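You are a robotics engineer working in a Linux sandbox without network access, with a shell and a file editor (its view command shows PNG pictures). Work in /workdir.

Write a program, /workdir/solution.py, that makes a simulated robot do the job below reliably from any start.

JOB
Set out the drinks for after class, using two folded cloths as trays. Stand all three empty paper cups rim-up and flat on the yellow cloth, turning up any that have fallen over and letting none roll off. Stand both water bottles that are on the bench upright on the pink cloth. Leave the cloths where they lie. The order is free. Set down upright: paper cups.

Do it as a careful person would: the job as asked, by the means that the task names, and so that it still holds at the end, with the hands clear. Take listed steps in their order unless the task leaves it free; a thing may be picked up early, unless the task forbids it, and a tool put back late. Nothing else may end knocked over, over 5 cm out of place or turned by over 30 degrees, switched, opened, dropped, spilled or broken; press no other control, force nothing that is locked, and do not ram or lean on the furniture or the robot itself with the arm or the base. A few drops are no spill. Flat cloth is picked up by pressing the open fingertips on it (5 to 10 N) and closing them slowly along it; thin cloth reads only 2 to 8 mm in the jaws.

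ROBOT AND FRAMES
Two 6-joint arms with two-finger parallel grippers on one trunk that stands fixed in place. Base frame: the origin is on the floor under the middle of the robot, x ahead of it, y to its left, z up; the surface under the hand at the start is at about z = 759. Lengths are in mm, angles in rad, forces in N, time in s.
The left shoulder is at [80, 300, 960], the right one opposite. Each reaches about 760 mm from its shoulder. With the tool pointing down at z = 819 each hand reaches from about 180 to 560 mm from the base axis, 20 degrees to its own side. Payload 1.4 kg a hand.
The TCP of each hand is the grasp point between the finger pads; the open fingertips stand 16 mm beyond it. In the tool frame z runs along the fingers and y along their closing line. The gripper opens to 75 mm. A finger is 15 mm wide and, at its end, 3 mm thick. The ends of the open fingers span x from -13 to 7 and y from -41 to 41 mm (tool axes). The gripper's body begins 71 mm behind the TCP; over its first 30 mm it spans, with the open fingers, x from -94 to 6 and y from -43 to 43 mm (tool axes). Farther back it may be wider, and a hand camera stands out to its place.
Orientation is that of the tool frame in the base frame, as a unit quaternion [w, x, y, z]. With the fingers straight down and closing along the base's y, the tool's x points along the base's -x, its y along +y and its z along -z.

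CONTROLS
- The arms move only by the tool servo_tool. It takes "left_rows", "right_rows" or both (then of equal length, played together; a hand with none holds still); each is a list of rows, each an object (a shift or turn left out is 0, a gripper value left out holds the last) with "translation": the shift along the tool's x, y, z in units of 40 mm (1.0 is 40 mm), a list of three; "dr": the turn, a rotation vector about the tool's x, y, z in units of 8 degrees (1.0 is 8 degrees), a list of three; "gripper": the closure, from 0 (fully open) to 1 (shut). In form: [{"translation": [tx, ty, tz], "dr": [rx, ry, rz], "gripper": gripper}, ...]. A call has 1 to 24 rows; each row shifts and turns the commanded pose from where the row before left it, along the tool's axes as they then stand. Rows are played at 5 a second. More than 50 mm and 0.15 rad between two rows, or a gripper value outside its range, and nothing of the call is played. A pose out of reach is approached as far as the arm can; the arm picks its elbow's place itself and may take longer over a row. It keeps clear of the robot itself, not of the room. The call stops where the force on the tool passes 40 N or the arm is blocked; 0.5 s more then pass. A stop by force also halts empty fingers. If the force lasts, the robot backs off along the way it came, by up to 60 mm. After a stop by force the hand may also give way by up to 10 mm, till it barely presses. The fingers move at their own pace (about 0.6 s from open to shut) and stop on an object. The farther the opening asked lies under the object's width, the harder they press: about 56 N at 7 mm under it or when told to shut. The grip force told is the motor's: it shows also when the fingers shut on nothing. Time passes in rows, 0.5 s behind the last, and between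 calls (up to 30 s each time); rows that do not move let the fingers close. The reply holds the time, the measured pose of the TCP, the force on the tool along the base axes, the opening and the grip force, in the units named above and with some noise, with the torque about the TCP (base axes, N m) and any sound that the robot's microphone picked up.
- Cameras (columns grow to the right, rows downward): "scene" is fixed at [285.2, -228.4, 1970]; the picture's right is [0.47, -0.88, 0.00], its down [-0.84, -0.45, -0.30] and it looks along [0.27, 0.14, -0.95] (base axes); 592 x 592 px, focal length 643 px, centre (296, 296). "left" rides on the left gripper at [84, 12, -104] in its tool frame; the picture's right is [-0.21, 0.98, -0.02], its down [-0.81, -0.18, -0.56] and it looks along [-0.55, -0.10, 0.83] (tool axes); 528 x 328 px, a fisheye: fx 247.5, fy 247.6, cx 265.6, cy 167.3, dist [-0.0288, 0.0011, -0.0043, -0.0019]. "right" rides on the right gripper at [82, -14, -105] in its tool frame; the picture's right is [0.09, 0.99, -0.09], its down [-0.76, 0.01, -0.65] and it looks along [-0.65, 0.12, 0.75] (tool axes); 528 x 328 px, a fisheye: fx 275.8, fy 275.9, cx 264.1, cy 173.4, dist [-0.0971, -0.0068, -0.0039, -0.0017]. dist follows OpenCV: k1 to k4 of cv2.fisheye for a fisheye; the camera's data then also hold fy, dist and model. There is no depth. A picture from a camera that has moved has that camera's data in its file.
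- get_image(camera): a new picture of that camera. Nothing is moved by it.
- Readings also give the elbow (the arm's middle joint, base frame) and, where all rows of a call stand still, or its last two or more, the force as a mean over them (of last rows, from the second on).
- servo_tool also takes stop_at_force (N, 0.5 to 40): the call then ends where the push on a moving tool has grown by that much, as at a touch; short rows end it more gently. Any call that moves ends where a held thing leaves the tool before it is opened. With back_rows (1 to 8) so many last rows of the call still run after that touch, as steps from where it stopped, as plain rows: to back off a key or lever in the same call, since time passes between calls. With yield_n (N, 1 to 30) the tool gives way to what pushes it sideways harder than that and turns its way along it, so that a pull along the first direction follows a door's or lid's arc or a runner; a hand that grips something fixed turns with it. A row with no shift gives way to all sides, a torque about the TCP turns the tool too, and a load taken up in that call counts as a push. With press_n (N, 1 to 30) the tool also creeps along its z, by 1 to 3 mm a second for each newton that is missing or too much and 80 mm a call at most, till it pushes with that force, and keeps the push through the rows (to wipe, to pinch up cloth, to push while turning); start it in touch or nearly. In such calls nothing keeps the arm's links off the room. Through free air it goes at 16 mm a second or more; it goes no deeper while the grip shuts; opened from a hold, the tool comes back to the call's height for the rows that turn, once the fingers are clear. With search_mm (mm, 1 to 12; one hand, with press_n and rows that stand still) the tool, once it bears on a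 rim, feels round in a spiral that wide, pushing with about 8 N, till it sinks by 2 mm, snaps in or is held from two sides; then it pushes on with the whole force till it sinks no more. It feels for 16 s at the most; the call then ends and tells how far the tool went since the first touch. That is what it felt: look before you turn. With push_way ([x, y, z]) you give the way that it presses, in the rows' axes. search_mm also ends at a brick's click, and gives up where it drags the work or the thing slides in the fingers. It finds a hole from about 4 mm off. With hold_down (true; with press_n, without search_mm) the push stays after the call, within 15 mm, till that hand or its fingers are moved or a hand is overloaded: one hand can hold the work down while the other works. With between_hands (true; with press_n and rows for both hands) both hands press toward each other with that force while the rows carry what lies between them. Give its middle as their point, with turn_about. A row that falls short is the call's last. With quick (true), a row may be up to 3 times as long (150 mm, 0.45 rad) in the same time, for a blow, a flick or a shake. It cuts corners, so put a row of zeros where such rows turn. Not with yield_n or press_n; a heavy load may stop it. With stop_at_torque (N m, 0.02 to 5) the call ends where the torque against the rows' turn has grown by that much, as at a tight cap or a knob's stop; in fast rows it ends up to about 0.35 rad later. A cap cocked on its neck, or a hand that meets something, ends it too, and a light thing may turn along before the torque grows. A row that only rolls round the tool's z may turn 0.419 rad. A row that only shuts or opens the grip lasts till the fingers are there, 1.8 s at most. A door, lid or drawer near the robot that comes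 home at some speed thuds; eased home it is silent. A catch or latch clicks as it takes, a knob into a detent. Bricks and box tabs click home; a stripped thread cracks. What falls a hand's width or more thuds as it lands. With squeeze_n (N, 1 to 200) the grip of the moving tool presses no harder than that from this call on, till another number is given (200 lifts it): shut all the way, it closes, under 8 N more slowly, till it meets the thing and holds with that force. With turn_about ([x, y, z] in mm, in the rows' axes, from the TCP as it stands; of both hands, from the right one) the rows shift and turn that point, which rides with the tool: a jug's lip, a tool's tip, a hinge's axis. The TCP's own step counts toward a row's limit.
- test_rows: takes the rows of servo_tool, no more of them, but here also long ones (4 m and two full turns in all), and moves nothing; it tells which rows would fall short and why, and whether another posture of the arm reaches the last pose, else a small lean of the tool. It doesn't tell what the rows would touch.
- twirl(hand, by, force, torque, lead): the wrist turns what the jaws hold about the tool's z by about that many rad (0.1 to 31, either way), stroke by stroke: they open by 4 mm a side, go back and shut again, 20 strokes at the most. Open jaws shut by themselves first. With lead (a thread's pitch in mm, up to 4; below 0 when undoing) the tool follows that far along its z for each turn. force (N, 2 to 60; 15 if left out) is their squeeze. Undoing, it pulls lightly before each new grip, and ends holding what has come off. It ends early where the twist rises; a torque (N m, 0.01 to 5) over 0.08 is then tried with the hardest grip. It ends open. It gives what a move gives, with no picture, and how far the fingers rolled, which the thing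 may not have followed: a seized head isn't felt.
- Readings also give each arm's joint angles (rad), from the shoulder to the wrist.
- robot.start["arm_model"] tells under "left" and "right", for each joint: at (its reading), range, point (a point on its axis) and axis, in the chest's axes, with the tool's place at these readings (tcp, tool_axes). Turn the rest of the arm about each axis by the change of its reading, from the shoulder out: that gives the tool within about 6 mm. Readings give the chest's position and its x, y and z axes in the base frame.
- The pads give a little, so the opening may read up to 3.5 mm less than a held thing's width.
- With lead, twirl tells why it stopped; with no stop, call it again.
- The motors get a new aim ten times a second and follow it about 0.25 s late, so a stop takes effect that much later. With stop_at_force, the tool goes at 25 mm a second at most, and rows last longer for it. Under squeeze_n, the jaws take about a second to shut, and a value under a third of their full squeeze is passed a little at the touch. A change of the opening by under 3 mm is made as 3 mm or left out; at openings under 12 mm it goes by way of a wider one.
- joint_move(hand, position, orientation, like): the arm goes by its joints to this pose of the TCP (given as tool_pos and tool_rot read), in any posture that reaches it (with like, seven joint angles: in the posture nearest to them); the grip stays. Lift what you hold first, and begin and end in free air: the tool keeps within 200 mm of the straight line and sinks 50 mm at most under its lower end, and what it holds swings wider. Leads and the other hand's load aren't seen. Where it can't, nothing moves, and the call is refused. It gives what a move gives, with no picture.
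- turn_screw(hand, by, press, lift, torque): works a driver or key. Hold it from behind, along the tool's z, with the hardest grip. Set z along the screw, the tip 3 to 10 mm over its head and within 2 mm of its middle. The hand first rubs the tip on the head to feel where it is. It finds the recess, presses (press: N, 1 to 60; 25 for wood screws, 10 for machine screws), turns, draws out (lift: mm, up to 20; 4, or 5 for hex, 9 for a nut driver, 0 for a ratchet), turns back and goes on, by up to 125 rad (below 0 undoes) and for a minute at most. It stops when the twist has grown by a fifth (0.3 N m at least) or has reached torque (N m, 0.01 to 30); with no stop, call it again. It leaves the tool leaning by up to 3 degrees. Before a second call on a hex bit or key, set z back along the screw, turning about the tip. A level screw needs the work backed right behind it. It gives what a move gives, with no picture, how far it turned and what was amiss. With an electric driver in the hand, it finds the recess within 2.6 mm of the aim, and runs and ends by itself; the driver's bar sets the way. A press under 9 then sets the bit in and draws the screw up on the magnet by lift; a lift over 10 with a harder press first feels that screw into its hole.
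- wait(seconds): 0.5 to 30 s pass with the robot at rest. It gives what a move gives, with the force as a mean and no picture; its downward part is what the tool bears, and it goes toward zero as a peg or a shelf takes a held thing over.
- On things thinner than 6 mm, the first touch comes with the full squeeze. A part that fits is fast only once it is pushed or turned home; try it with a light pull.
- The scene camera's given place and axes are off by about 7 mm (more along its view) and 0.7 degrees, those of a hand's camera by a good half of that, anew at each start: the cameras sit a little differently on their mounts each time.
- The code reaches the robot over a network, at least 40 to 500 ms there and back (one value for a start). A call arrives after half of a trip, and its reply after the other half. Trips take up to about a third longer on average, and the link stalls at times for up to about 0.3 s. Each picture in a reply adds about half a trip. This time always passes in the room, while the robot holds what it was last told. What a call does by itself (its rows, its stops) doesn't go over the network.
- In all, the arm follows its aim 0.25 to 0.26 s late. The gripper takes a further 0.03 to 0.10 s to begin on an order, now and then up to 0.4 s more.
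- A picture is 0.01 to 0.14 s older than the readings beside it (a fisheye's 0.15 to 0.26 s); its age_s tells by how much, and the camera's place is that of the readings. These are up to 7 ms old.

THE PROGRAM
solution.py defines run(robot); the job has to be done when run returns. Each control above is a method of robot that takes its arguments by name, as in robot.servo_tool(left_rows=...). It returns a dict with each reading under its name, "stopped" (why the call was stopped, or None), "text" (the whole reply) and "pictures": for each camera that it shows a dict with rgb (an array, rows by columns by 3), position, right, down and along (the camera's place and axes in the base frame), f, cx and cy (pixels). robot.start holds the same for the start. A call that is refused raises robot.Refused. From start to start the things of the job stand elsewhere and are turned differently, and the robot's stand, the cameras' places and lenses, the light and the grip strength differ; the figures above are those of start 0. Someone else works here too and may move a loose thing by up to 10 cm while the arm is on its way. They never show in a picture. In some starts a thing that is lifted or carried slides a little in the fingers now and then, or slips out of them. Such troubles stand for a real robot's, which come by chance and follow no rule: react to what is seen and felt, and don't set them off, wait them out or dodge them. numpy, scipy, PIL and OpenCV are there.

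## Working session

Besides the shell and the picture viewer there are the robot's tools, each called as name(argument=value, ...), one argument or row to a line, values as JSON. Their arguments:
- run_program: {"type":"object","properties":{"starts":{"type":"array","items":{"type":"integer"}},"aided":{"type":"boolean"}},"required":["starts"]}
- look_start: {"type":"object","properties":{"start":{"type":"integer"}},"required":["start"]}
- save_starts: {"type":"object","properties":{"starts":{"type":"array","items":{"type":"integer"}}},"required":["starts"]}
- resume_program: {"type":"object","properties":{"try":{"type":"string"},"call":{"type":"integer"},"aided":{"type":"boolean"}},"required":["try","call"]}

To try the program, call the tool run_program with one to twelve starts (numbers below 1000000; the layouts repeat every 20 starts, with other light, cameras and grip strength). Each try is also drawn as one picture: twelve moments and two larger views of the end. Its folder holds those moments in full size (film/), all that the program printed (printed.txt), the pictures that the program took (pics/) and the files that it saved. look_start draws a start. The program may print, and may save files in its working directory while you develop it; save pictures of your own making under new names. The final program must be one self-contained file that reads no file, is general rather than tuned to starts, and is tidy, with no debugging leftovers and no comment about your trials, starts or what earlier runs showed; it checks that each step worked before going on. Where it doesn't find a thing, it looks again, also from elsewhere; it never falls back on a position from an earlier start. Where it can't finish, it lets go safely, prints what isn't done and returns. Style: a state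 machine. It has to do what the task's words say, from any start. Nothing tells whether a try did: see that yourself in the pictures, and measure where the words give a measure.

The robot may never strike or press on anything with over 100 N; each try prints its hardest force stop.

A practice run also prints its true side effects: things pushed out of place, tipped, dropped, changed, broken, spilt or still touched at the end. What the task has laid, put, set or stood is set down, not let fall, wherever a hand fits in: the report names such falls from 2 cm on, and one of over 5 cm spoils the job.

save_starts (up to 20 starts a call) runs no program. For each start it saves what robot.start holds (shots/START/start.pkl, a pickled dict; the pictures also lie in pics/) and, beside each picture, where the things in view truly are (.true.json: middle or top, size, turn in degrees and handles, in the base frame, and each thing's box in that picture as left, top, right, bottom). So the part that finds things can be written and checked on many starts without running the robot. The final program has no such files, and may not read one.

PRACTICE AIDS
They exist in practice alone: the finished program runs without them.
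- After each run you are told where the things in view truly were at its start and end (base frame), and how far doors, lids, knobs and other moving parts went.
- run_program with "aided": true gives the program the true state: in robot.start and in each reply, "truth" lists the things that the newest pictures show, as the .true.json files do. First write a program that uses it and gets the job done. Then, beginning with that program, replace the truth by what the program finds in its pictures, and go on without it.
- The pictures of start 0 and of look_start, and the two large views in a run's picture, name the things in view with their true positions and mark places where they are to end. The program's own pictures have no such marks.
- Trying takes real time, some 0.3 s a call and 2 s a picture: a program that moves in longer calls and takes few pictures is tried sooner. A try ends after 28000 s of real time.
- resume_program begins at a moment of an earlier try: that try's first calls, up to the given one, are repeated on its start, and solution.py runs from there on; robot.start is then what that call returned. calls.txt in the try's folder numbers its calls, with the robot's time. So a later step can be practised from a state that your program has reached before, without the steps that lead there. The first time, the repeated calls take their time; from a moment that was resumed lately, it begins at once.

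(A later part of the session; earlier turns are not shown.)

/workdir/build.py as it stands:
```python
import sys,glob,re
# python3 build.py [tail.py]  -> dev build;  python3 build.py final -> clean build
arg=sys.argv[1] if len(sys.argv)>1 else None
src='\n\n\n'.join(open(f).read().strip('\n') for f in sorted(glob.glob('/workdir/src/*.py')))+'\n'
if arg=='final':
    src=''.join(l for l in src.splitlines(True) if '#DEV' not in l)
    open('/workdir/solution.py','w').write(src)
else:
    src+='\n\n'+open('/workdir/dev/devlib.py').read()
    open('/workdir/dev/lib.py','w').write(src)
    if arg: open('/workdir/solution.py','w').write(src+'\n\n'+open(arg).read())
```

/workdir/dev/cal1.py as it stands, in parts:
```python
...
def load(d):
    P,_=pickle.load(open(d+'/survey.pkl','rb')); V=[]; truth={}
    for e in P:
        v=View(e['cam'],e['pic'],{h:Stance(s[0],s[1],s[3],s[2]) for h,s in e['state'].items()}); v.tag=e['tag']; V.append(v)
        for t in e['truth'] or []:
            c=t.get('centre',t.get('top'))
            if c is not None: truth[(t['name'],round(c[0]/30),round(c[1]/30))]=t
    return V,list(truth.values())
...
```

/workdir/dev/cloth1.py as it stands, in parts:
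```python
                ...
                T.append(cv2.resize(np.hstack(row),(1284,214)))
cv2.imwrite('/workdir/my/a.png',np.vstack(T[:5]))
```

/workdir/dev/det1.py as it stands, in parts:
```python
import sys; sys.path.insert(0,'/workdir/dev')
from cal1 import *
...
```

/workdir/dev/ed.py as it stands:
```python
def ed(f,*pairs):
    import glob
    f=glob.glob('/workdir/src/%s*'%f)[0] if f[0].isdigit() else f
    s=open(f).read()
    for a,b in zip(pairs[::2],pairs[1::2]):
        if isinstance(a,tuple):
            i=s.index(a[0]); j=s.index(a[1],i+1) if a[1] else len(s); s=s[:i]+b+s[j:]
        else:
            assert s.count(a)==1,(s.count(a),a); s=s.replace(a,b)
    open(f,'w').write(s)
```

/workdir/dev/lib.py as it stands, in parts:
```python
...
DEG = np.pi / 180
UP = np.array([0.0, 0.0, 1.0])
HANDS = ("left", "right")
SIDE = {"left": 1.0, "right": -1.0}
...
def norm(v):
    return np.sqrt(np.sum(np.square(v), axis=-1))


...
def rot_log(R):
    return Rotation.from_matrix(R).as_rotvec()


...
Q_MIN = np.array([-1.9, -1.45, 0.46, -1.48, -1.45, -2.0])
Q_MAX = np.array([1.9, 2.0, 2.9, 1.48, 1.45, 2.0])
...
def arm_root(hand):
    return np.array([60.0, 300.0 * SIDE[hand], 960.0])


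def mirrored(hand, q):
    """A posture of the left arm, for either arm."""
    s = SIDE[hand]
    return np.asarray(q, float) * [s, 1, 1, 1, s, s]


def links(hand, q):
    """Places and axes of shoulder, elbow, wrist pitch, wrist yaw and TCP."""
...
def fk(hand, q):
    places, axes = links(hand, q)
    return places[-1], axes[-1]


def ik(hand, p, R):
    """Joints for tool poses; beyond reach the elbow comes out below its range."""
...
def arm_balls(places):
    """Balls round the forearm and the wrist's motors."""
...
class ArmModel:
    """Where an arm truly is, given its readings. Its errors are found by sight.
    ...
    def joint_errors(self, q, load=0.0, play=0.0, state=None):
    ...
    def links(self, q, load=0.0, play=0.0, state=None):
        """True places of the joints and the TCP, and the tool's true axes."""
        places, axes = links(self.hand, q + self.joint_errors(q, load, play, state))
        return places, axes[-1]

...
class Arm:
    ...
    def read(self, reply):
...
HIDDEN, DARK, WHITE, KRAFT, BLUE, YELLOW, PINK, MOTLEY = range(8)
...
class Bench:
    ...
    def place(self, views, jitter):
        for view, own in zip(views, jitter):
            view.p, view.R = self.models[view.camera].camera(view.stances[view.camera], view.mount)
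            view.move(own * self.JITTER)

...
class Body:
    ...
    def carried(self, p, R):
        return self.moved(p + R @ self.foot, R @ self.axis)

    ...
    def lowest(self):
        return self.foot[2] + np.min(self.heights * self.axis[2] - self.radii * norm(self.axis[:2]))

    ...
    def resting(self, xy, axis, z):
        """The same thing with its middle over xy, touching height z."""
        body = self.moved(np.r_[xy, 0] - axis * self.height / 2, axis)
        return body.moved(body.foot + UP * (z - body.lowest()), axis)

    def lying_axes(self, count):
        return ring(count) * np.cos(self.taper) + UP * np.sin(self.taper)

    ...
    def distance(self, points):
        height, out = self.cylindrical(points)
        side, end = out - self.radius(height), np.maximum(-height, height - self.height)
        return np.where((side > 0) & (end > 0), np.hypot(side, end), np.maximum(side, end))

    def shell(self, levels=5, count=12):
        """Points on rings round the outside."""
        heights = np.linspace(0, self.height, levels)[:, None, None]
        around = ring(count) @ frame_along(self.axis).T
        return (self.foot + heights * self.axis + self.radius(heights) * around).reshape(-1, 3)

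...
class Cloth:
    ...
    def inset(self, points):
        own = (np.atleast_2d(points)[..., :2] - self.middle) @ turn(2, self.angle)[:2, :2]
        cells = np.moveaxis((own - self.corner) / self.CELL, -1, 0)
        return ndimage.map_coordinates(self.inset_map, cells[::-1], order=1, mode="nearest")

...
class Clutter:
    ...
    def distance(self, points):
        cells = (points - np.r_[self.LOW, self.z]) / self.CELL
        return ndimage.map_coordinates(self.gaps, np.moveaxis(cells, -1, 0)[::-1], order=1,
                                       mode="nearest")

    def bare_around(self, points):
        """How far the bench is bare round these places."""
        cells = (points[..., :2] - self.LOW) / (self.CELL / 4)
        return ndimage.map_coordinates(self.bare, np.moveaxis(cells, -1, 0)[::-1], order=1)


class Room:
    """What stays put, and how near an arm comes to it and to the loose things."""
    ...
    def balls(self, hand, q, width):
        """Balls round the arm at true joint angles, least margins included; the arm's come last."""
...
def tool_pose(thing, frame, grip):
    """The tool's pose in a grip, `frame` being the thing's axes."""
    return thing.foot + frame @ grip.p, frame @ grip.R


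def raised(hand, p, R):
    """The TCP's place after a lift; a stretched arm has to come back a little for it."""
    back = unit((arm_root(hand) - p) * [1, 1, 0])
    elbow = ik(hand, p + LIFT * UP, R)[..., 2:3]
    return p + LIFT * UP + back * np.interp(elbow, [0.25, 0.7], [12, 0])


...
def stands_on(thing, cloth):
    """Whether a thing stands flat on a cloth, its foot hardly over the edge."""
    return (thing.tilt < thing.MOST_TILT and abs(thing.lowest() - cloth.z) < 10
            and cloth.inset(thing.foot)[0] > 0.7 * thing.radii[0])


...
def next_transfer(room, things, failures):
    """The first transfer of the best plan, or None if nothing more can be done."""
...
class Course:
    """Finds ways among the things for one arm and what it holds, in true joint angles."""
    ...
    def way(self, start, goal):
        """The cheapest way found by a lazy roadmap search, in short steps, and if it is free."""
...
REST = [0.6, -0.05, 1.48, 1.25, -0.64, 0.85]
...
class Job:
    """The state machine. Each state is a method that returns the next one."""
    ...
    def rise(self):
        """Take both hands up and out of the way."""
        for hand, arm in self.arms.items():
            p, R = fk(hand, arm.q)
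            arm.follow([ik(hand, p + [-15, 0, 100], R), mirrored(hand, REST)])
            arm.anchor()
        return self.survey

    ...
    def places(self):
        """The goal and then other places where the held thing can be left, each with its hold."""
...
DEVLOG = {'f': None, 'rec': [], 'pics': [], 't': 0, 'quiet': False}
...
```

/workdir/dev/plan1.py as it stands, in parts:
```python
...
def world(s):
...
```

```bash
cd /workdir && for s in 300 311 302 304 305 310; do echo "## $s"; grep "TRANSFER\|NOTE\|STOCK\|left the tool" runs/018_start$s/log.txt | sed -e 's/  */ /g' -e 's/\([0-9][0-9]\)\.[0-9]*/\1/g' -e 's/ z in thing.*//' | cut -c1-150; done
```

```text
## 300
[110] STOCK [('b', 601, 49, 867, 0), ('b', 649, -278, 866, 0), ('c', 633, -397, 799, 82), ('c', 582, -21, 816, 6), ('c', 654, -94, 813, 0)]
[110] TRANSFER bottle right cap [ 649 -277 866] [-0. -0. 1.] -> [320 15 866] [0. 0. 1.]
[190] TRANSFER bottle left cap [319 13 866] [-0.01 0.01 1. ] -> [532 210 878] [0. 0. 1.]
[249] TRANSFER bottle left cap [601 49 866] [ 0. -0. 1.] -> [508 296 878] [0. 0. 1.]
[290] NOTE shifted cup [582 -21 816] [ 3.1 5.83 -3.33]
[308] TRANSFER cup left rim [585 -15 812 ] [ 0. -0.01 1. ] -> [412 31 824] [0. 0. 1.]
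[345] NOTE DROP cup [572 -11 854]
[349] NOTE lost 0.0
[464] STOCK [('c', 633, -397, 799, 82), ('c', 653, -94, 813, 0), ('b', 534, 206, 874, 3), ('b', 510, 295, 878, 3), ('c', 575, -16, 813, 0)]
[464] TRANSFER cup right rim [ 633 -396 798] [ 0.41 -0.9 0.14] -> [511 72 824] [0. 0. 1.]
[498] reply: stopped in row 9 (right hand): the held thing left the tool; the commanded pose is now the measured one ['stopped in row 9 (right hand): 
[498] NOTE lost 0.0
[611] STOCK [('c', 654, -94, 813, 0), ('b', 534, 205, 874, 3), ('b', 510, 295, 878, 3), ('c', 575, -16, 813, 0), ('c', 654, -327, 813, 0)]
[611] TRANSFER cup right rim [575 -15 813] [ 0. -0. 1.] -> [412 31 824 ] [0. 0. 1.]
[668] TRANSFER cup right rim [653 -94 813] [-0.01 -0. 1. ] -> [511 72 824 ] [0. 0. 1.]
[716] TRANSFER cup right rim [ 653 -327 813] [-0. -0.01 1. ] -> [500 -33 824] [0. 0. 1.]
[868] STOCK [('b', 534, 206, 874, 3), ('b', 510, 295, 878, 3), ('c', 413, 32, 828, 1), ('c', 512, 73, 829, 1), ('c', 502, -35, 827, 2)]
## 311
[107] STOCK [('b', 669, 134, 859, 0), ('b', 527, -69, 858, 0), ('c', 438, -80, 789, 82), ('c', 619, 286, 790, 82), ('c', 626, 37, 806, 0)]
[107] TRANSFER cup left rim [619 286 789] [-0.28 0.95 0.14] -> [526 380 817] [0. 0. 1.]
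[169] TRANSFER bottle right cap [526 -69 858] [-0. -0. 1.] -> [401 51 870] [0. 0. 1.]
[197] NOTE shifted cup [438 -80 789 ] [-15 -2.53 -1.26]
[203] NOTE DROP bottle [559 -83 902]
[207] NOTE lost 0.0
[317] STOCK [('b', 669, 134, 859, 0), ('c', 422, -82, 789, 83), ('c', 626, 37, 806, 0), ('c', 528, 381, 822, 1), ('b', 588, -100, 858, 0)]
[317] TRANSFER bottle right cap [588 -99 858] [-0. -0.01 1. ] -> [401 51 870] [0. 0. 1.]
[372] TRANSFER cup left rim [625 37 806] [-0. 0. 1.] -> [421 381 817] [0. 0. 1.]
[421] TRANSFER cup right rim [421 -82 788] [-0.98 -0.12 0.13] -> [635 -60 806] [0. 0. 1.]
[471] TRANSFER cup left rim [636 -59 806] [0. 0. 1.] -> [478 473 817] [0. 0. 1.]
[500] reply: stopped in row 6 (left hand): the held thing left the tool; the commanded pose is now the measured one ['stopped in row 6 (left hand): th
[500] NOTE lost 0.0
[610] STOCK [('b', 669, 134, 859, 0), ('c', 528, 381, 822, 1), ('b', 401, 51, 867, 3), ('c', 424, 382, 820, 2), ('c', 663, 20, 807, 1)]
[610] TRANSFER cup left rim [662 19 807] [ 0.02 -0.01 1. ] -> [478 473 817] [0. 0. 1.]
[639] NOTE other place [650 15 806] [0. 0. 1.]
[664] TRANSFER cup left rim [650 14 806] [ 0.01 -0.01 1. ] -> [478 473 817] [0. 0. 1.]
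[687] NOTE other place [650 15 806] [0. 0. 1.]
[712] TRANSFER cup left rim [651 14 806] [ 0. -0. 1.] -> [478 473 817] [0. 0. 1.]
[736] NOTE other place [650 15 806] [0. 0. 1.]
[760] TRANSFER cup left rim [651 14 806] [ 0. -0. 1.] -> [478 473 817] [0. 0. 1.]
[815] TRANSFER bottle left cap [669 134 858] [-0.01 -0. 1. ] -> [473 106 870] [0. 0. 1.]
[844] NOTE shifted cup [528 380 821] [-10 5.44 2.93]
[862] NOTE shifted cup [517 386 824] [11 -6.49 -2.38]
[964] STOCK [('c', 531, 379, 821, 1), ('b', 400, 51, 867, 3), ('c', 423, 382, 820, 2), ('c', 479, 475, 822, 1), ('b', 475, 106, 871, 2)]
## 302
[121] STOCK [('b', 563, 225, 864, 0), ('b', 504, -174, 864, 0), ('c', 614, -277, 795, 83), ('c', 603, -4, 814, 0), ('c', 676, 182, 795, 83)]
[121] TRANSFER cup left rim [602 -4.11 814] [-0.01 -0. 1. ] -> [443 479 826] [0. 0. 1.]
[212] TRANSFER bottle left cap [562 225 864] [-0. -0. 1.] -> [461 42 875] [0. 0. 1.]
[253] NOTE DROP bottle [555 235 905]
[258] NOTE lost 0.0
[382] STOCK [('b', 504, -174, 864, 0), ('c', 614, -277, 795, 83), ('c', 680, 178, 794, 83), ('c', 444, 482, 828, 1), ('b', 597, 137, 789, 90)]
[382] TRANSFER bottle right cap [ 504 -174 864] [-0. -0.01 1. ] -> [420 -37 875] [0. 0. 1.]
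[454] TRANSFER cup right foot [ 614 -277 794] [ 0.73 -0.67 0.13] -> [ 635 -105 795] [0. 0.99 0.11]
[522] TRANSFER cup left rim [ 627 -102 794] [-0.04 0.99 0.13] -> [367 416 826] [0. 0. 1.]
[592] TRANSFER bottle left body [596 136 789] [ 0.03 -1. -0.01] -> [461 43 875] [0. 0. 1.]
[662] TRANSFER cup left foot [679 178 794] [ 0.48 -0.87 0.12] -> [395 180 795] [0.5 0.86 0.12]
[726] TRANSFER cup left rim [396 182 794] [0.49 0.86 0.12] -> [470 377 825] [0. 0. 1.]
[894] STOCK [('c', 444, 482, 828, 1), ('b', 422, -38, 872, 1), ('c', 369, 417, 829, 2), ('b', 461, 44, 877, 1), ('c', 470, 378, 830, 0)]
## 304
[124] STOCK [('b', 659, -122, 875, 0), ('b', 633, 153, 875, 0), ('c', 533, 182, 808, 81), ('c', 658, -18, 821, 0), ('c', 740, -185, 808, 82)]
[124] TRANSFER bottle right cap [ 658 -122 875] [ 0. -0. 1.] -> [515 90 875] [0. 0. 1.]
[194] NOTE DROP bottle [572 -66 970]
[199] NOTE lost 0.0
[326] STOCK [('b', 633, 153, 875, 0), ('c', 533, 182, 808, 81), ('c', 658, -18, 821, 0), ('c', 740, -185, 807, 82), ('b', 539, 25, 800, 90)]
[326] TRANSFER cup right rim [657 -18 821 ] [-0.01 0. 1. ] -> [406 -79 832] [0. 0. 1.]
[400] TRANSFER cup left rim [533 182 808] [-0.98 0.08 0.15] -> [335 -3. 832] [0. 0. 1.]
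[475] TRANSFER bottle left body [538 25 800 ] [-0.31 0.95 0. ] -> [492 360 887] [0. 0. 1.]
[557] TRANSFER bottle left cap [633 152 875] [-0. -0. 1.] -> [454 443 887] [0. 0. 1.]
[577] NOTE shifted bottle [633 152 875] [ 1.28 -0.84 -6.02]
[622] TRANSFER cup right foot [ 739 -184 807] [ 0.67 -0.73 0.14] -> [560 45 808] [0. 0.99 0.13]
[687] TRANSFER cup left rim [554 44 807] [-0.05 0.99 0.14] -> [434 35 832] [0. 0. 1.]
[869] STOCK [('c', 408, -78, 837, 1), ('c', 335, -4, 836, 2), ('b', 496, 359, 883, 3), ('b', 457, 440, 887, 2), ('c', 433, 37, 837, 1)]
## 305
[123] STOCK [('b', 501, -202, 859, 0), ('b', 588, 19, 860, 0), ('c', 695, -3, 790, 82), ('c', 453, -129, 805, 1), ('c', 639, -150, 805, 0)]
[123] TRANSFER bottle left cap [587 18 859] [-0. 0. 1.] -> [450 358 871] [0. 0. 1.]
[191] NOTE DROP bottle [525 268 926 ]
[195] NOTE lost 0.0
[321] STOCK [('b', 501, -202, 859, 0), ('c', 695, -3, 789, 82), ('c', 453, -129, 805, 1), ('c', 639, -150, 805, 0), ('b', 589, 196, 786, 90)]
[321] TRANSFER bottle left body [589 196 785] [ 0.69 -0.73 -0.01] -> [365 90 785] [-0.5 -0.87 0. ]
[395] TRANSFER bottle left body [359 93 783] [-0.51 -0.86 -0.01] -> [417 297 871] [0. 0. 1.]
[478] TRANSFER bottle right cap [ 500 -201 859] [-0. -0. 1.] -> [470 0. 859] [0. 0. 1.]
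[547] TRANSFER cup right rim [ 452 -129 805] [ 0.01 -0.01 1. ] -> [ 276 -170 816] [0. 0. 1.]
[610] TRANSFER bottle left cap [470 -2.16 856] [0. 0. 1.] -> [391 380 871] [0. 0. 1.]
[678] TRANSFER cup right rim [ 638 -149 805] [-0.01 -0. 1. ] -> [306 -72 816] [0. 0. 1.]
[739] TRANSFER cup left foot [695 -3.03 789] [0.94 0.3 0.13] -> [530 120 790] [-0. -0.99 0.13]
[804] TRANSFER cup right rim [532 119 789] [ 0.03 -0.99 0.13] -> [ 377 -144 815] [0. 0. 1.]
[980] STOCK [('b', 423, 295, 872, 1), ('c', 275, -172, 819, 2), ('b', 390, 383, 868, 2), ('c', 307, -67, 819, 1), ('c', 377, -144, 819, 1)]
## 310
[110] STOCK [('b', 699, -183, 877, 0), ('b', 719, 138, 877, 0), ('c', 708, 228, 808, 82), ('c', 625, -134, 808, 82), ('c', 676, 32, 823, 0)]
[110] TRANSFER cup right rim [ 625 -133 807] [-0.83 0.54 0.13] -> [464 -57 834] [0. 0. 1.]
[177] TRANSFER cup left rim [708 227 808] [-0.33 0.93 0.14] -> [472 48 834] [0. 0. 1.]
[227] TRANSFER cup left rim [676 32 822] [-0.01 -0. 1. ] -> [380 3.5 833] [0. 0. 1.]
[276] TRANSFER bottle left cap [718 138 877] [-0. -0. 1.] -> [452 209 888] [0. 0. 1.]
[308] NOTE DROP bottle [558 205 961]
[312] NOTE lost 0.0
[424] STOCK [('b', 699, -183, 877, 0), ('c', 465, -59, 840, 1), ('c', 474, 50, 837, 1), ('c', 382, 2, 837, 2), ('b', 707, 169, 803, 90)]
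[424] TRANSFER bottle right cap [ 699 -183 877] [-0.01 -0. 1. ] -> [590 90 877] [0. 0. 1.]
[479] TRANSFER bottle left cap [586 91 878] [-0. 0.01 1. ] -> [452 209 889] [0. 0. 1.]
[634] STOCK [('c', 465, -58, 840, 1), ('c', 474, 50, 837, 1), ('c', 382, 2, 837, 2), ('b', 707, 169, 803, 90), ('b', 457, 207, 885, 3)]
```

```bash
cd /workdir && cat > dev/tail_probe.py <<'EOF'
def run(robot):
    job=Job(robot); DEVLOG['quiet']=True; job.rise()
    rs=np.random.RandomState(int(job.eyes.first[0].rgb.sum())%10000); out=[]
    t0=_time.time()
    while len(out)<900 and _time.time()-t0<420:
        hand=HANDS[len(out)%2]; arm=job.arms[hand]
        q=rs.uniform(Q_MIN,Q_MAX); places,axes=links(hand,q); p,R=places[-1],axes[-1]
        c,r=arm_balls(places)
        if not(770<p[2]<1150 and 170<p[0]<400 and abs(p[1])<640 and R[2,2]<0.3 and (c[:,2]-r).min()>755): continue
        if min(c[3:,0].min(),p[0]+20)>rs.uniform(170,290): continue
        p0,R0=fk(hand,arm.aim)
        rows=[dict(translation=(R0.T@(p-p0)/40).tolist(),dr=(rot_log(R0.T@R)/(8*DEG)).tolist())]
        try: t=robot.test_rows(**{hand+'_rows':rows})['text']
        except robot.Refused as e: t='REFUSED '+str(e)
        out.append((hand,q,t))
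    pickle.dump((out,{h:job.eyes.models[h].mount for h in HANDS}),open('probe.pkl','wb')); print(len(out))
EOF
python3 build.py dev/tail_probe.py; sed -n '/^\[610\] TRANSFER/,/^\[664\]/p' runs/018_start311/log.txt | grep -v "locate" | sed -e 's/  */ /g' | cut -c1-200 | grep -v "again\|vs truth" | head -40
```

```text
[610] TRANSFER cup left rim [662.5 19.95 807.27] [ 0.02 -0.01 1. ] -> [478. 473.08 817.99] [0. 0. 1.] z in thing [-0.08 0.79 -0.61] 0.42
[610] == reach
[610] way 1 1 1031.93 [147.83 20.45] 15.07
[627] look 32
[627] == grasp
[632] glide [1.4 2.1 1.3] [ 1.3 -0.7 2.4] rot [-0.1 -0.5 -0. ] q [-0.45 0.89 1.16 0.17 -0.26 0.3 ]
[634] glide [-0.6 1.3 -2.1] rot [ 0. -0.3 -0.1] q [-0.46 0.99 1.09 0.13 -0.26 0.3 ]
[637] closed 5.5 [ 1.55 -0.01 -0.25]
[637] == lift
[639] glide [-0.7 0.2 -2.6] rot [0.3 0.4 0.1] q [-0.45 0.97 1.01 0.25 -0.26 0.3 ]
[639] look 33
[639] == carry
[639] way 342 3 102128.76 [38.27 14.78] -9.19
[639] way 975 2 324754.52 [34.27 14.78] -25.01
[639] way 1 1 151.51 [30.12 32. ] 30.12
[639] NOTE other place [650. 15. 806.07] [0. 0. 1.]
[646] look 34
[646] == set_down
[651] glide [-1.7 -1.3 -1.2] [ 0.5 0.1 -0.8] rot [-0.1 0.1 0.1] q [-0.46 0.92 1.18 0.09 -0.27 0.24]
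[652] glide [0.9 0.6 1.2] rot [-0.2 -0.1 0.1] q [-0.47 0.94 1.2 0.06 -0.27 0.24]
[652] down [0.99 0.22 1.12]
[652] == let_go
[657] glide [ 1.1 -1.3 0.4] rot [-0. -0.2 -0.2] q [-0.45 0.77 1.32 0.1 -0.28 0.26]
[657] look 35
[657] == withdraw
[657] way 1 1 964.79 [ 26.18 144.85] 25.77
```

run_program(
  starts=[3,6],
  aided=true,
)

```text
start 3: the program ran to its end; ended at 139 s after 904 calls; force stops 0; side effects: none; picture: runs/019_start3/film.png
truly, at the start (base frame, mm): 
truly, at the end (base frame, mm): 
900

start 6: the program ran to its end; ended at 68 s after 904 calls; force stops 0; side effects: none; picture: runs/019_start6/film.png
truly, at the start (base frame, mm): 
truly, at the end (base frame, mm): 
900
```

```bash
cd /workdir && cat > dev/probe1.py <<'EOF'
import sys; sys.path.insert(0,'/workdir/dev')
from lib import *
import re,collections
D=[]
for s in (3,6):
    o,mounts=pickle.load(open(f'/workdir/runs/019_start{s}/probe.pkl','rb')); D+=o
c=collections.Counter(re.sub(r'[-\d.]+','#',t)[:200] for _,_,t in D)
for k,v in c.most_common(12): print(v,k)
EOF
python3 dev/probe1.py
```

```text
1372 every row is in reach
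88 left hand would fall short: row # (row #: the arm would meet the robot's body; short by # mm and # rad; no clear posture reaches the last pose from here; it does with the tool turned by [#, #, #] rad 
77 right hand would fall short: row # (row #: the arm would meet the robot's body; short by # mm and # rad; no clear posture reaches the last pose from here; it does with the tool turned by [#, #, #] rad
73 right hand would fall short: row # (row #: the arm would meet the robot's body; short by # mm and # rad; no clear posture reaches the last pose from here)
58 left hand would fall short: row # (row #: the arm would meet the robot's body; short by # mm and # rad; no clear posture reaches the last pose from here)
32 left hand would fall short: row # (row #: joint # at its end (# is at the shoulder); short by # mm and # rad; another posture of the arm reaches the last pose)
25 right hand would fall short: row # (row #: joint # at its end (# is at the shoulder); short by # mm and # rad; another posture of the arm reaches the last pose)
11 left hand would fall short: row # (row #: joint # at its end (# is at the shoulder); short by # mm and # rad; no clear posture reaches the last pose from here)
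8 right hand would fall short: row # (row #: joint # at its end (# is at the shoulder); short by # mm and # rad; no clear posture reaches the last pose from here)
8 left hand would fall short: row # (row #: the arm would meet the other arm; short by # mm and # rad; no clear posture reaches the last pose from here; it does with the tool turned by [#, #, #] rad abo
7 left hand would fall short: row # (row #: the arm would meet the robot's body; short by # mm and # rad; another posture of the arm reaches the last pose)
7 right hand would fall short: row # (row #: the arm would meet the robot's body; short by # mm and # rad; another posture of the arm reaches the last pose)
```

```bash
cd /workdir && cat >> dev/probe1.py <<'EOF'
print('----')
models={h:ArmModel(h,mounts[h]) for h in HANDS}
room=Room(models,759,{})
ok=[];bad=[]
for h,q,t in D:
    c,r=room.balls(h,q,75); c=c*[1,SIDE[h],1]
    if t.startswith('every'): ok.append(c)
    elif "robot's body" in t and 'no clear' in t: bad.append(c)
ok,bad=np.array(ok),np.array(bad); print(len(ok),len(bad),r.round())
pickle.dump((ok,bad,r),open('/tmp/okbad.pkl','wb'))
# free space map: voxels covered by ok balls
import scipy.spatial as sp
g=np.stack(np.meshgrid(np.arange(-100,320,5.),np.arange(-200,640,5.),np.arange(780,1200,50.),indexing='ij'),-1)
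cov=np.full(g.shape[:-1],999.)
for k in range(len(r)):
    if len(r)-10<=k<len(r)-5 or r[k]<9: continue
    d,_=sp.cKDTree(ok[:,k]).query(g,distance_upper_bound=80); cov=np.minimum(cov,d-r[k])
T=[]
for iz in range(8):
    im=np.where(cov[:,:,iz]<0,255,60).astype(np.uint8); im=cv2.cvtColor(cv2.resize(im,None,fx=3,fy=3,interpolation=0),cv2.COLOR_GRAY2BGR)
    for x in range(0,300,100): cv2.line(im,(0,(x+100)*3//5),(600,(x+100)*3//5),(0,0,255),1)
    for y in range(-100,600,100): cv2.line(im,((y+200)*3//5,0),((y+200)*3//5,600),(0,0,255) if y%300 else (0,160,0),1)
    cv2.putText(im,str(780+50*iz),(5,20),0,.6,(0,200,255),2); T.append(im)
cv2.imwrite('/workdir/my/a.png',np.vstack([np.hstack(T[i:i+2]) for i in (0,2,4,6)]))
EOF
python3 dev/probe1.py | sed -n '/----/,$p'
```

```text
----
1372 296 [ 4.  4.  4.  4.  5.  5.  5.  5.  6.  6.  6.  6.  6.  6.  8.  8.  8.  8.  8.  8.  9.  9.  9.  9.  9.  9.  9.  9. 11. 11. 11. 11. 11. 11. 11. 11. 13. 13. 13. 13. 13. 13. 13. 13. 13. 13. 16. 16. 16.
 16. 16. 16. 16. 16. 16. 16. 16. 16. 24. 24. 24. 24. 24. 24. 24. 24. 24. 37. 37. 37. 14. 14. 14. 23. 58. 53. 42. 42. 42. 44. 54. 44. 44. 46.]
```

View /workdir/my/a.png

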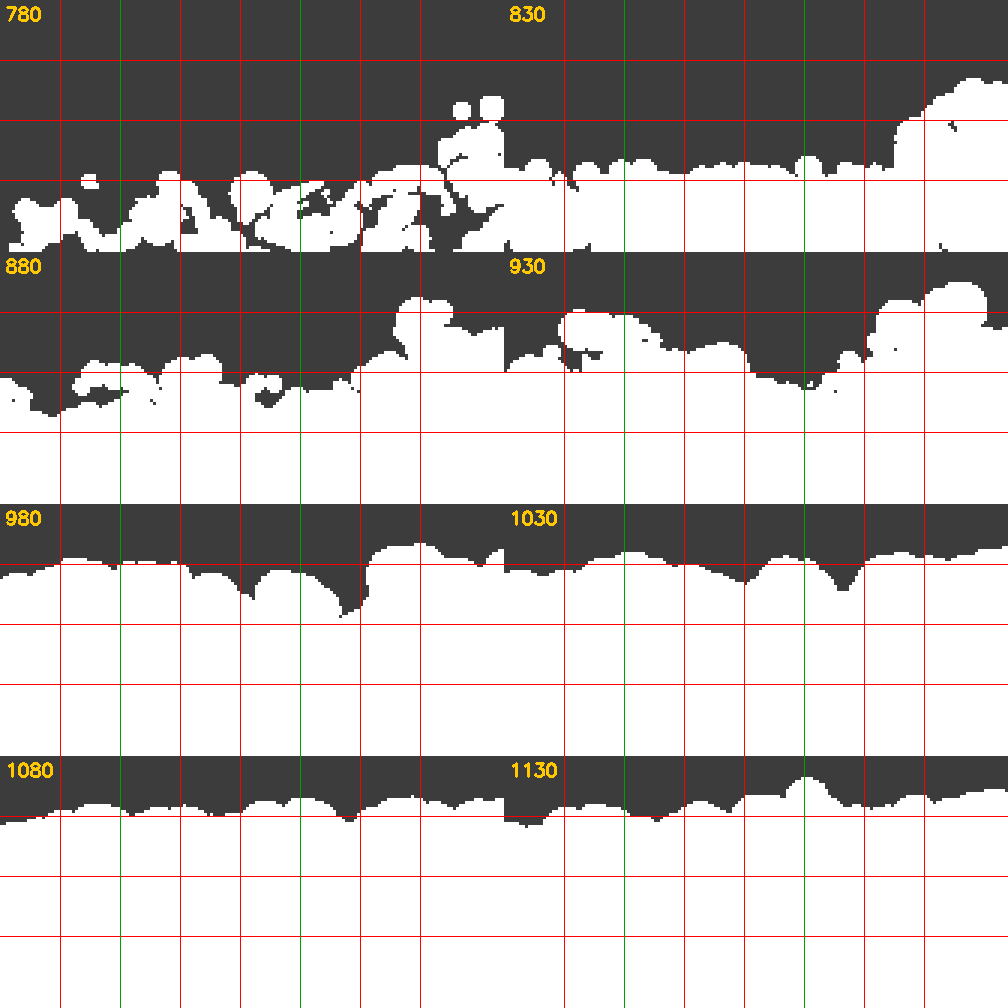

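```bash
cd /workdir && cat > /tmp/fitbox.py <<'EOF'
import pickle,numpy as np,itertools
ok,bad,r=pickle.load(open('/tmp/okbad.pkl','rb'))
def gap(c,X,Y,Z):
    d=np.stack([c[...,0]-X,c[...,1]-Y,c[...,2]-Z],-1)
    return (d.max(-1)-r).min(1)
res=[]
for X,Y,Z in itertools.product(range(170,260,5),range(420,520,10),range(860,1000,10)):
    res.append(((gap(bad,X,Y,Z)>0).sum(),(gap(ok,X,Y,Z)<0).sum(),X,Y,Z))
res.sort(); last=1e9
for e in res:
    if e[1]<last: print(e); last=e[1]
    if e[0]>40: break
X,Y,Z=200,470,940
g=gap(bad,X,Y,Z)
for k in np.argsort(-g)[:12]:
    c=bad[k]; d=np.stack([c[...,0]-X,c[...,1]-Y,c[...,2]-Z],-1).max(-1)-r; j=d.argmin(); print(g[k].round(),j-len(r),r[j],c[j].round(),'tcp',c[8].round())
EOF
python3 /tmp/fitbox.py | sed 's/np.int64//g'
```

```text
((0), (651), 200, 420, 990)
((1), (542), 170, 420, 990)
((2), (488), 170, 420, 980)
((3), (448), 170, 420, 970)
((4), (404), 170, 420, 960)
((6), (380), 175, 430, 950)
((7), (357), 170, 430, 950)
((8), (352), 170, 420, 950)
((9), (331), 175, 430, 940)
((10), (313), 170, 430, 940)
((11), (306), 170, 420, 940)
((16), (292), 175, 440, 930)
((17), (287), 175, 430, 930)
((19), (277), 170, 440, 930)
((20), (270), 170, 430, 930)
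((21), (260), 170, 490, 920)
((22), (232), 170, 430, 920)
((23), (229), 170, 420, 920)
((28), (199), 170, 420, 910)
((31), (184), 175, 420, 900)
((32), (170), 170, 420, 900)
((38), (154), 175, 420, 890)
((39), (138), 170, 420, 890)
40.0 -11 23.0 [  80.  260. 1003.] tcp [ 208.  220. 1066.]
34.0 -82 4.5 [226. 327. 978.] tcp [ 167.  373. 1010.]
20.0 -80 5.0 [225. 226. 964.] tcp [221. 232. 968.]
13.0 -82 4.5 [172. 255. 958.] tcp [ 220.  251. 1023.]
11.0 -11 23.0 [ 65. 305. 974.] tcp [ 205.  286. 1013.]
10.0 -32 15.5 [226. 277. 962.] tcp [ 230.  192. 1021.]
2.0 -11 23.0 [ 97. 324. 965.] tcp [ 220.  283. 1037.]
2.0 -11 23.0 [ 87. 342. 965.] tcp [ 152.  453. 1049.]
-2.0 -84 4.5 [173. 290. 943.] tcp [161. 289. 954.]
-4.0 -84 4.5 [166. 375. 941.] tcp [157. 376. 954.]
-5.0 -11 23.0 [126. 297. 958.] tcp [268. 345. 991.]
-6.0 -11 23.0 [143. 324. 957.] tcp [208. 456. 966.]
```

```bash
cd /workdir && cat > /tmp/fitbox.py <<'EOF'
import pickle,numpy as np,itertools,sys
sys.path.insert(0,'/workdir/dev')
from lib import *
ok,bad,r=pickle.load(open('/tmp/okbad.pkl','rb'))
o,mounts=pickle.load(open(f'/workdir/runs/019_start3/probe.pkl','rb'))
room=Room({h:ArmModel(h,mounts[h]) for h in HANDS},759,{})
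c317=room.balls('left',np.array([[1.27,0.37,2.49,0.55,-1.1,-1.31]]),75)[0]
def box(d): return norm(np.maximum(d,0))+np.minimum(d.max(-1),0)
def gap(c,P,parts=False):
    X,Y,Z,X2,W,Z2=P
    a=box(np.stack([c[...,0]-X,c[...,1]-Y,c[...,2]-Z],-1))-r
    b=box(np.stack([c[...,0]-X2,abs(c[...,1]-300)-W,c[...,2]-Z2],-1))-r
    return (a,b) if parts else np.minimum(a,b).min(1)
from scipy.optimize import minimize
f=lambda P: np.sum(np.log1p(np.logaddexp(0,gap(bad,P)/2)))*3+np.sum(np.log1p(np.logaddexp(0,-gap(ok,P)/2)))
P=minimize(f,[180,450,860,220,50,960],method='Powell',options=dict(maxfev=500)).x; print(P,(gap(bad,P)>0).sum(),(gap(ok,P)<0).sum(),np.sort(gap(bad,P))[-25:].round(),gap(c317,P))
g=gap(bad,P)
for k in np.argsort(-g)[:10]:
    c=bad[k]; d=np.minimum(*gap(bad[k:k+1],P,1))[0]; j=d.argmin(); print(g[k].round(),j-len(r),r[j],c[j].round(),'tcp',c[8].round())
print(c317[0,-17:].round())
EOF
python3 /tmp/fitbox.py
```

```text
[157.93 417.97 859.09 110.16  51.46 976.41] 11 54 [-4. -4. -3. -3. -3. -3. -3. -2. -2. -2. -2. -1. -0. -0.  0.  1.  3.  4.  6.  9. 10. 13. 18. 18. 31.] [10.95]
31.0 -11 23.0 [ 106.  337. 1031.] tcp [ 220.  430. 1016.]
18.0 -11 23.0 [  51.  285. 1018.] tcp [157. 376. 954.]
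18.0 -11 23.0 [ 121.  292. 1015.] tcp [ 230.  192. 1021.]
13.0 -21 24.0 [147. 350. 979.] tcp [247. 406. 960.]
10.0 -11 23.0 [143. 324. 957.] tcp [208. 456. 966.]
9.0 -11 23.0 [ 97. 196. 891.] tcp [212. 103. 892.]
6.0 -11 23.0 [ 66. 171. 888.] tcp [180.  78. 903.]
4.0 -11 23.0 [  80.  260. 1003.] tcp [ 208.  220. 1066.]
3.0 -27 15.5 [  85. -198.  878.] tcp [ 206. -165.  935.]
1.0 -27 15.5 [ 90.  78. 876.] tcp [193.  23. 948.]
[[ 173.  490.  891.]
 [ 149.  501.  904.]
 [ 123.  513.  918.]
 [ 189.  483.  939.]
 [ 200.  477.  963.]
 [ 210.  471.  987.]
 [ 222.  465. 1017.]
 [  94.  410. 1206.]
 [ 113.  472. 1198.]
 [ 117.  485. 1152.]
 [ 121.  496. 1112.]
 [ 124.  507. 1072.]
 [ 127.  517. 1034.]
 [ 131.  530.  987.]
 [ 144.  572.  976.]
 [ 138.  553.  904.]
 [ 148.  583.  895.]]
```

```bash
cd /workdir; cat dev/plan1.py dev/mkworld.py; ls worlds | tr '\n' ' '
```

```text
import sys; sys.path.insert(0,'/workdir/dev')
from cal1 import *
def world(s):
    if '-' in str(s):
        room,things=pickle.load(open('/workdir/worlds/%s.pkl'%s,'rb')); room.clutter.z=room.z; return room,things
    s=int(s)
    d=[x for x in runs() if x.endswith('start%d'%s)][0]
    M,B,C,K,things=pickle.load(open(d+'/world.pkl','rb')); room=Room(M,B.z,C)
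    for c in C.values():
        if not hasattr(c,'angle'): c.middle=c.middle[:2]; c.angle=0.; c.corner=c.corner-c.middle
    room.clutter=K; K.z=B.z; return room,things
if __name__=='__main__':
  for s in sys.argv[1:]:
    room,things=world(s); t0=time.time(); out=[]
    for k in range(12):
        left=[x for x in things if not stands_on(x,room.cloths[x.CLOTH])]
        if not left: break
        t=next_transfer(room,things,0)
        if k==0: c0=DEVLOG['cost']; t1=time.time()-t0
        if t is None: out.append('STUCK %s'%[(x.middle.round(),x.axis.round(2)) for x in left]); break
        out.append('%s%s:%s.%s>%s'%(t.thing.NAME[0],'L' if t.thing.tilt>.5 else '',t.pick.hand[0],t.pick.grip.name+('%.1f'%t.pick.grip.cost if t.pick.grip.name=='foot' else ''),'goal' if t.goal.lowest()>room.z+5 else '(%d,%d%s)'%(*t.goal.middle[:2],'L' if t.goal.tilt>1 else '')))
        el=[room.models[h.hand].readings(ik(h.hand,*tool_pose(x,h.frame,h.grip)))[2] for x,h in((t.thing,t.pick),(t.goal,t.place))]
        if min(el)<.75: out[-1]+='[%.2f,%.2f]'%tuple(el)
        if t.goal.HEAVY and t.goal.lowest()>room.z+5: out[-1]+='%d'%room.cloths[PINK].inset(t.goal.foot)[0]
        things=[t.goal if x is t.thing else x for x in things]
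    print(s,'%.1f %.1fs %.1fs'%(c0,t1,time.time()-t0),' '.join(out),flush=True)
# worlds/NAME_k.pkl = (room, things) at each survey of a run
import sys,os; sys.path.insert(0,'/workdir/dev')
from cal1 import *
os.makedirs('/workdir/worlds',exist_ok=True)
for d in sorted(sum([glob.glob('/workdir/runs/'+a) for a in sys.argv[1:]],[])):
    J=revive(d); S=[e for e in J['pics'] if e[1]=='stock']
    for k,e in ((0,S[0]),(1,S[-1])):
        room=copy.copy(J['room']); room.clutter=Clutter(e[5],J.get('bench') or J['room'].clutter.bench,room.cloths.values(),e[4])
        pickle.dump((room,e[4]),open('/workdir/worlds/%s_%s.pkl'%(d.split('/')[-1].replace('_start','-'),'az'[k]),'wb'))
014-10_a.pkl 014-10_z.pkl 014-11_a.pkl 014-11_z.pkl 014-12_a.pkl 014-12_z.pkl 014-14_a.pkl 014-14_z.pkl 014-15_a.pkl 014-15_z.pkl 014-2_a.pkl 014-2_z.pkl 014-3_a.pkl 014-3_z.pkl 014-4_a.pkl 014-4_z.pkl 014-5_a.pkl 014-5_z.pkl 014-6_a.pkl 014-6_z.pkl 014-7_a.pkl 014-7_z.pkl 014-8_a.pkl 014-8_z.pkl 015-0_a.pkl 015-0_z.pkl 015-13_a.pkl 015-13_z.pkl 015-16_a.pkl 015-16_z.pkl 015-17_a.pkl 015-17_z.pkl 015-18_a.pkl 015-18_z.pkl 015-19_a.pkl 015-19_z.pkl 015-1_a.pkl 015-1_z.pkl 015-9_a.pkl 015-9_z.pkl way11.pkl 
```

```bash
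cd /workdir && python3 - <<'EOF'
import sys; sys.path.insert(0,'/workdir/dev')
from ed import ed
ed('60', ('        """From the clutter, the cloths, the trunk','        for cloth in self.cloths.values():\n            gaps.append'),
'''        """From the clutter, the cloths, the robot's body and the other arm at its rest."""
        x, y, z = np.moveaxis(points * [1, SIDE[hand], 1], -1, 0)
        gaps = [np.max([x - front, y - side, z - top], 0) for front, side, top in self.ROBOT]
        gaps.append(self.clutter.distance(points))
''',
'''near an arm comes to it and to the loose things."""
''','''near an arm comes to it and to the loose things."""

    # As the left arm meets them: the corners of the stand, the shoulders, the mast and the other arm.
    ROBOT = (180, 445, 880), (140, 380, 1040), (140, 100, np.inf), (400, -220, np.inf)
''')
EOF
python3 build.py; cat > dev/stat1.py <<'EOF'
from plan1 import *
W=sorted(glob.glob('/workdir/worlds/*_a.pkl'),key=lambda s:int(s.split('-')[1].split('_')[0]))
for w in W:
    n=w.split('/')[-1][:-4]; room,things=world(n)
    print(n[4:-2],' | '.join('%s %d,%d r%d%s'%(t.NAME[0],*t.middle[:2],min(norm((t.middle-arm_root(h))[:2]) for h in HANDS),' L%d'%(np.arctan2(t.axis[1],t.axis[0])/DEG) if t.tilt>1 else '') for t in sorted(things,key=lambda t:(t.NAME,t.middle[1]))),'Y',room.cloths[YELLOW].middle.round(),'P',room.cloths[PINK].middle.round())
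EOF
cd dev && python3 stat1.py
```

```text
0 b 648,-277 r589 | b 600,49 r595 | c 632,-396 r581 L-65 | c 653,-93 r627 | c 581,-20 r591 Y [461.  23.] P [519. 257.]
1 b 680,-142 r640 | b 626,261 r568 | c 567,-120 r537 L162 | c 693,39 r685 | c 544,320 r485 L163 Y [385. 352.] P [436. -27.]
2 b 504,-174 r461 | b 562,224 r507 | c 614,-276 r554 L-42 | c 602,-4 r617 | c 675,181 r626 L-52 Y [437. 410.] P [443.   2.]
3 b 536,-231 r481 | b 644,81 r624 | c 511,-320 r451 L-105 | c 658,-146 r617 | c 710,15 r709 L-43 Y [432.  -5.] P [443. 350.]
4 b 658,-122 r624 | b 633,153 r591 | c 739,-184 r689 L-47 | c 657,-17 r661 | c 533,182 r487 L175 Y [403. -24.] P [477. 401.]
5 b 501,-202 r452 | b 588,18 r598 | c 639,-149 r598 | c 453,-129 r428 | c 695,-2 r701 L18 Y [ 334. -135.] P [405. 340.]
6 b 421,-298 r361 | b 612,62 r601 | c 503,-245 r447 | c 559,-188 r511 | c 689,103 r659 Y [514. 316.] P [359. -77.]
7 b 710,-312 r650 | b 622,10 r633 | c 740,-239 r682 | c 613,-164 r570 | c 677,-122 r642 L-55 Y [ 446. -169.] P [435. 357.]
8 b 728,-228 r672 | b 726,113 r691 | c 775,-114 r739 L54 | c 742,-29 r733 | c 625,139 r587 L144 Y [397.  -6.] P [525. 344.]
9 b 669,-21 r670 | b 650,307 r590 | c 742,-115 r706 L-83 | c 672,118 r638 | c 566,343 r508 L153 Y [345. 413.] P [391.  95.]
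10 b 700,-183 r650 | b 719,138 r679 | c 625,-133 r589 L146 | c 677,32 r672 | c 709,227 r653 L109 Y [447. -14.] P [418. 234.]
11 b 527,-69 r521 | b 669,134 r631 | c 438,-80 r437 L-170 | c 625,37 r624 | c 619,286 r559 L106 Y [461. 409.] P [439.  78.]
12 b 592,-214 r539 | b 626,294 r566 | c 690,-189 r640 L-9 | c 620,58 r610 | c 683,225 r627 L-47 Y [396.  32.] P [416. 283.]
13 b 503,-215 r451 | b 652,248 r595 | c 457,-136 r429 L117 | c 723,22 r719 | c 728,230 r672 Y [445.  29.] P [483. 358.]
14 b 676,-181 r627 | b 657,181 r609 | c 649,-244 r591 | c 672,-47 r662 | c 685,257 r626 Y [458.  36.] P [438. 324.]
15 b 502,-167 r461 | b 596,66 r584 | c 591,-201 r540 L-24 | c 637,-68 r622 | c 481,150 r447 L143 Y [340. -21.] P [324. 409.]
16 b 615,-284 r556 | b 638,137 r600 | c 695,-378 r640 L-16 | c 622,-38 r619 | c 550,120 r521 L-162 Y [407. -90.] P [402. 216.]
17 b 518,-167 r476 | b 628,336 r569 | c 547,-72 r537 L88 | c 658,21 r660 | c 544,396 r494 L166 Y [371.  25.] P [329. 419.]
18 b 551,-257 r493 | b 729,50 r714 | c 451,-370 r397 L-135 | c 611,-187 r562 | c 816,89 r785 L23 Y [561. 228.] P [377. -43.]
19 b 717,-281 r657 | b 753,157 r707 | c 624,-310 r564 L-144 | c 701,-40 r691 | c 676,80 r654 L-161 Y [415. -65.] P [537. 348.]
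```

```bash
cd /workdir && cat > dev/synth.py <<'EOF'
from plan1 import *
import os
DEVLOG['quiet']=True
NAMES=[w.split('/')[-1][:-4] for w in sorted(glob.glob('/workdir/worlds/01[45]*_a.pkl'),key=lambda s:int(s.split('-')[1].split('_')[0]))]
if os.path.exists('/tmp/roles.pkl'): ROLES=pickle.load(open('/tmp/roles.pkl','rb'))
else:
    ROLES=[[(t.middle[:2],t.tilt>1) for t in sorted(world(n)[1],key=lambda t:(t.NAME,t.middle[1]))] for n in NAMES]; pickle.dump(ROLES,open('/tmp/roles.pkl','wb'))
def synth(k):
    rs=np.random.RandomState(k); room,old=world(NAMES[k%20]); old=sorted(old,key=lambda t:(t.NAME,t.middle[1])); things=[]
    mean=np.mean([r[0] for r in ROLES[k%20]],0)
    for i,t in enumerate(old):
        for _ in range(500):
            L=ROLES[rs.randint(20)]; xy,ly=L[i]; xy=xy+0.6*(mean-np.mean([r[0] for r in L],0))+rs.uniform(-20,20,2)
            b=t.resting(xy,t.lying_axes(72)[rs.randint(72)] if ly else UP,room.z); sh=b.shell(8,24)
            if room.clutter.distance(sh).min()>0 and all(o.distance(sh).min()>0 and b.distance(o.shell(8,24)).min()>0 for o in things) and all(c.inset(sh).max()<0 for c in room.cloths.values()) and room.clutter.bare_around(b.middle[None])[0]>=0: break
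        things.append(b)
    return room,things
def ways(room,things,t):
    hand,grip,frame=t.pick; model=room.models[hand]; rest=mirrored(hand,REST); rest=rest+model.joint_errors(rest)
    p,R=tool_pose(t.thing,frame,grip); p2,R2=tool_pose(t.goal,t.place.frame,grip); others=[x for x in things if x is not t.thing]
    held=t.thing.carried(-R.T@p,R.T)
    return [('reach',hand,things,grip.opening,None,0,rest,ik(hand,p+frame@grip.out,R)),
      ('carry',hand,others,grip.width,held,50. if grip.name=='foot' else 0,ik(hand,raised(hand,p,R),R),ik(hand,raised(hand,p2,R2),R2)),
      ('back',hand,others+[t.goal],grip.release,None,0,ik(hand,p2+t.place.frame@grip.out,R2),rest)]
if __name__=='__main__':
  os.makedirs('/tmp/ways',exist_ok=True)
  for s in eval(sys.argv[1]):
    room,things=synth(s) if s>=20 else world(NAMES[s]); t0=time.time(); out=[]; W=[]
    for k in range(14):
        left=[x for x in things if not stands_on(x,room.cloths[x.CLOTH])]
        if not left: break
        t=next_transfer(room,things,0)
        if k==0: c0=DEVLOG['cost']
        if t is None: out.append('STUCK %s'%[(x.NAME,x.middle.round(),x.axis.round(2)) for x in left]); pickle.dump((room,things),open('/workdir/worlds/s-%d.pkl'%s,'wb')); break
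        out.append('%s%s:%s.%s>%s'%(t.thing.NAME[0],'L' if t.thing.tilt>.5 else '',t.pick.hand[0],t.pick.grip.name+('%.1f'%t.pick.grip.cost if t.pick.grip.name=='foot' else ''),'G' if t.goal.lowest()>room.z+5 else 'L' if t.goal.tilt>1 else 'S'))
        W+=ways(room,things,t)
        things=[t.goal if x is t.thing else x for x in things]
    pickle.dump(W,open('/tmp/ways/%d.pkl'%s,'wb'))
    print(s,'%.1f %.0fs'%(c0,time.time()-t0),' '.join(out).replace('array',''),flush=True)
EOF
cd dev; export OMP_NUM_THREADS=1 OPENBLAS_NUM_THREADS=1; (python3 synth.py 'range(0,120,2)' > /tmp/sy0.txt 2>&1 &) ; timeout 560 python3 synth.py 'range(1,120,2)' > /tmp/sy1.txt 2>&1; cat /tmp/sy0.txt /tmp/sy1.txt | wc -l; grep -h "STUCK\|Error" /tmp/sy?.txt | sed 's/s .*STUCK//'
```

```text
45
```

```bash
cd /workdir; cat > dev/way2.py <<'EOF'
from synth import *
import lib
res=[]
cases=eval(sys.argv[1])
if len(sys.argv)>2: exec(open(sys.argv[2]).read(),lib.__dict__)
for s in cases:
    only=None
    if isinstance(s,tuple): s,only=s
    if not os.path.exists('/tmp/ways/%d.pkl'%s): continue
    room=world(NAMES[s%20])[0]
    for i,(kind,hand,things,w,held,droop,a,b) in enumerate(pickle.load(open('/tmp/ways/%d.pkl'%s,'rb'))):
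        if only is not None and i!=only: continue
        t0=time.process_time(); C=lib.Course(room,hand,things,w,held,droop); way,free=C.way(a,b); g=C.gaps(way); dt=time.process_time()-t0
        L=norm(np.diff(np.vstack([a,way]),axis=0)*C.LEVERS).sum()
        hi=0
        if held: hi=max(held.carried(*fk(hand,q)).lowest() for q in way)-room.z
        res.append((kind=='carry',free,dt,L/norm((b-a)*C.LEVERS),L,g[2:-2].min() if len(g)>4 else 30,hi))
        if not free or g.min()<min(2,*C.gaps(np.array([a,b])))-.5: print((s,i),kind,free,g[[0,-1]].round(),g.min().round(),'%.1fs'%dt,flush=True)
res=np.array(res,float)
for k in (0,1):
    r=res[res[:,0]==k]
    if len(r): print('carry' if k else 'empty',len(r),'fail',(r[:,1]==0).sum(),'time',r[:,2].mean().round(2),r[:,2].max().round(1),'len',r[:,4].mean().round(),'gap',np.percentile(r[:,5],[2,10,50]).round(1),'high',np.percentile(r[:,6],[50,90,100]).round())
EOF
cd dev; export OMP_NUM_THREADS=1 OPENBLAS_NUM_THREADS=1; timeout 570 python3 way2.py 'range(0,30)'
```

```text
empty 364 fail 0 time 0.02 0.1 len 638.0 gap [11.9 14.8 23.3] high [0. 0. 0.]
carry 182 fail 0 time 0.14 1.2 len 641.0 gap [ 8.  14.  22.3] high [ 79. 214. 367.]
```

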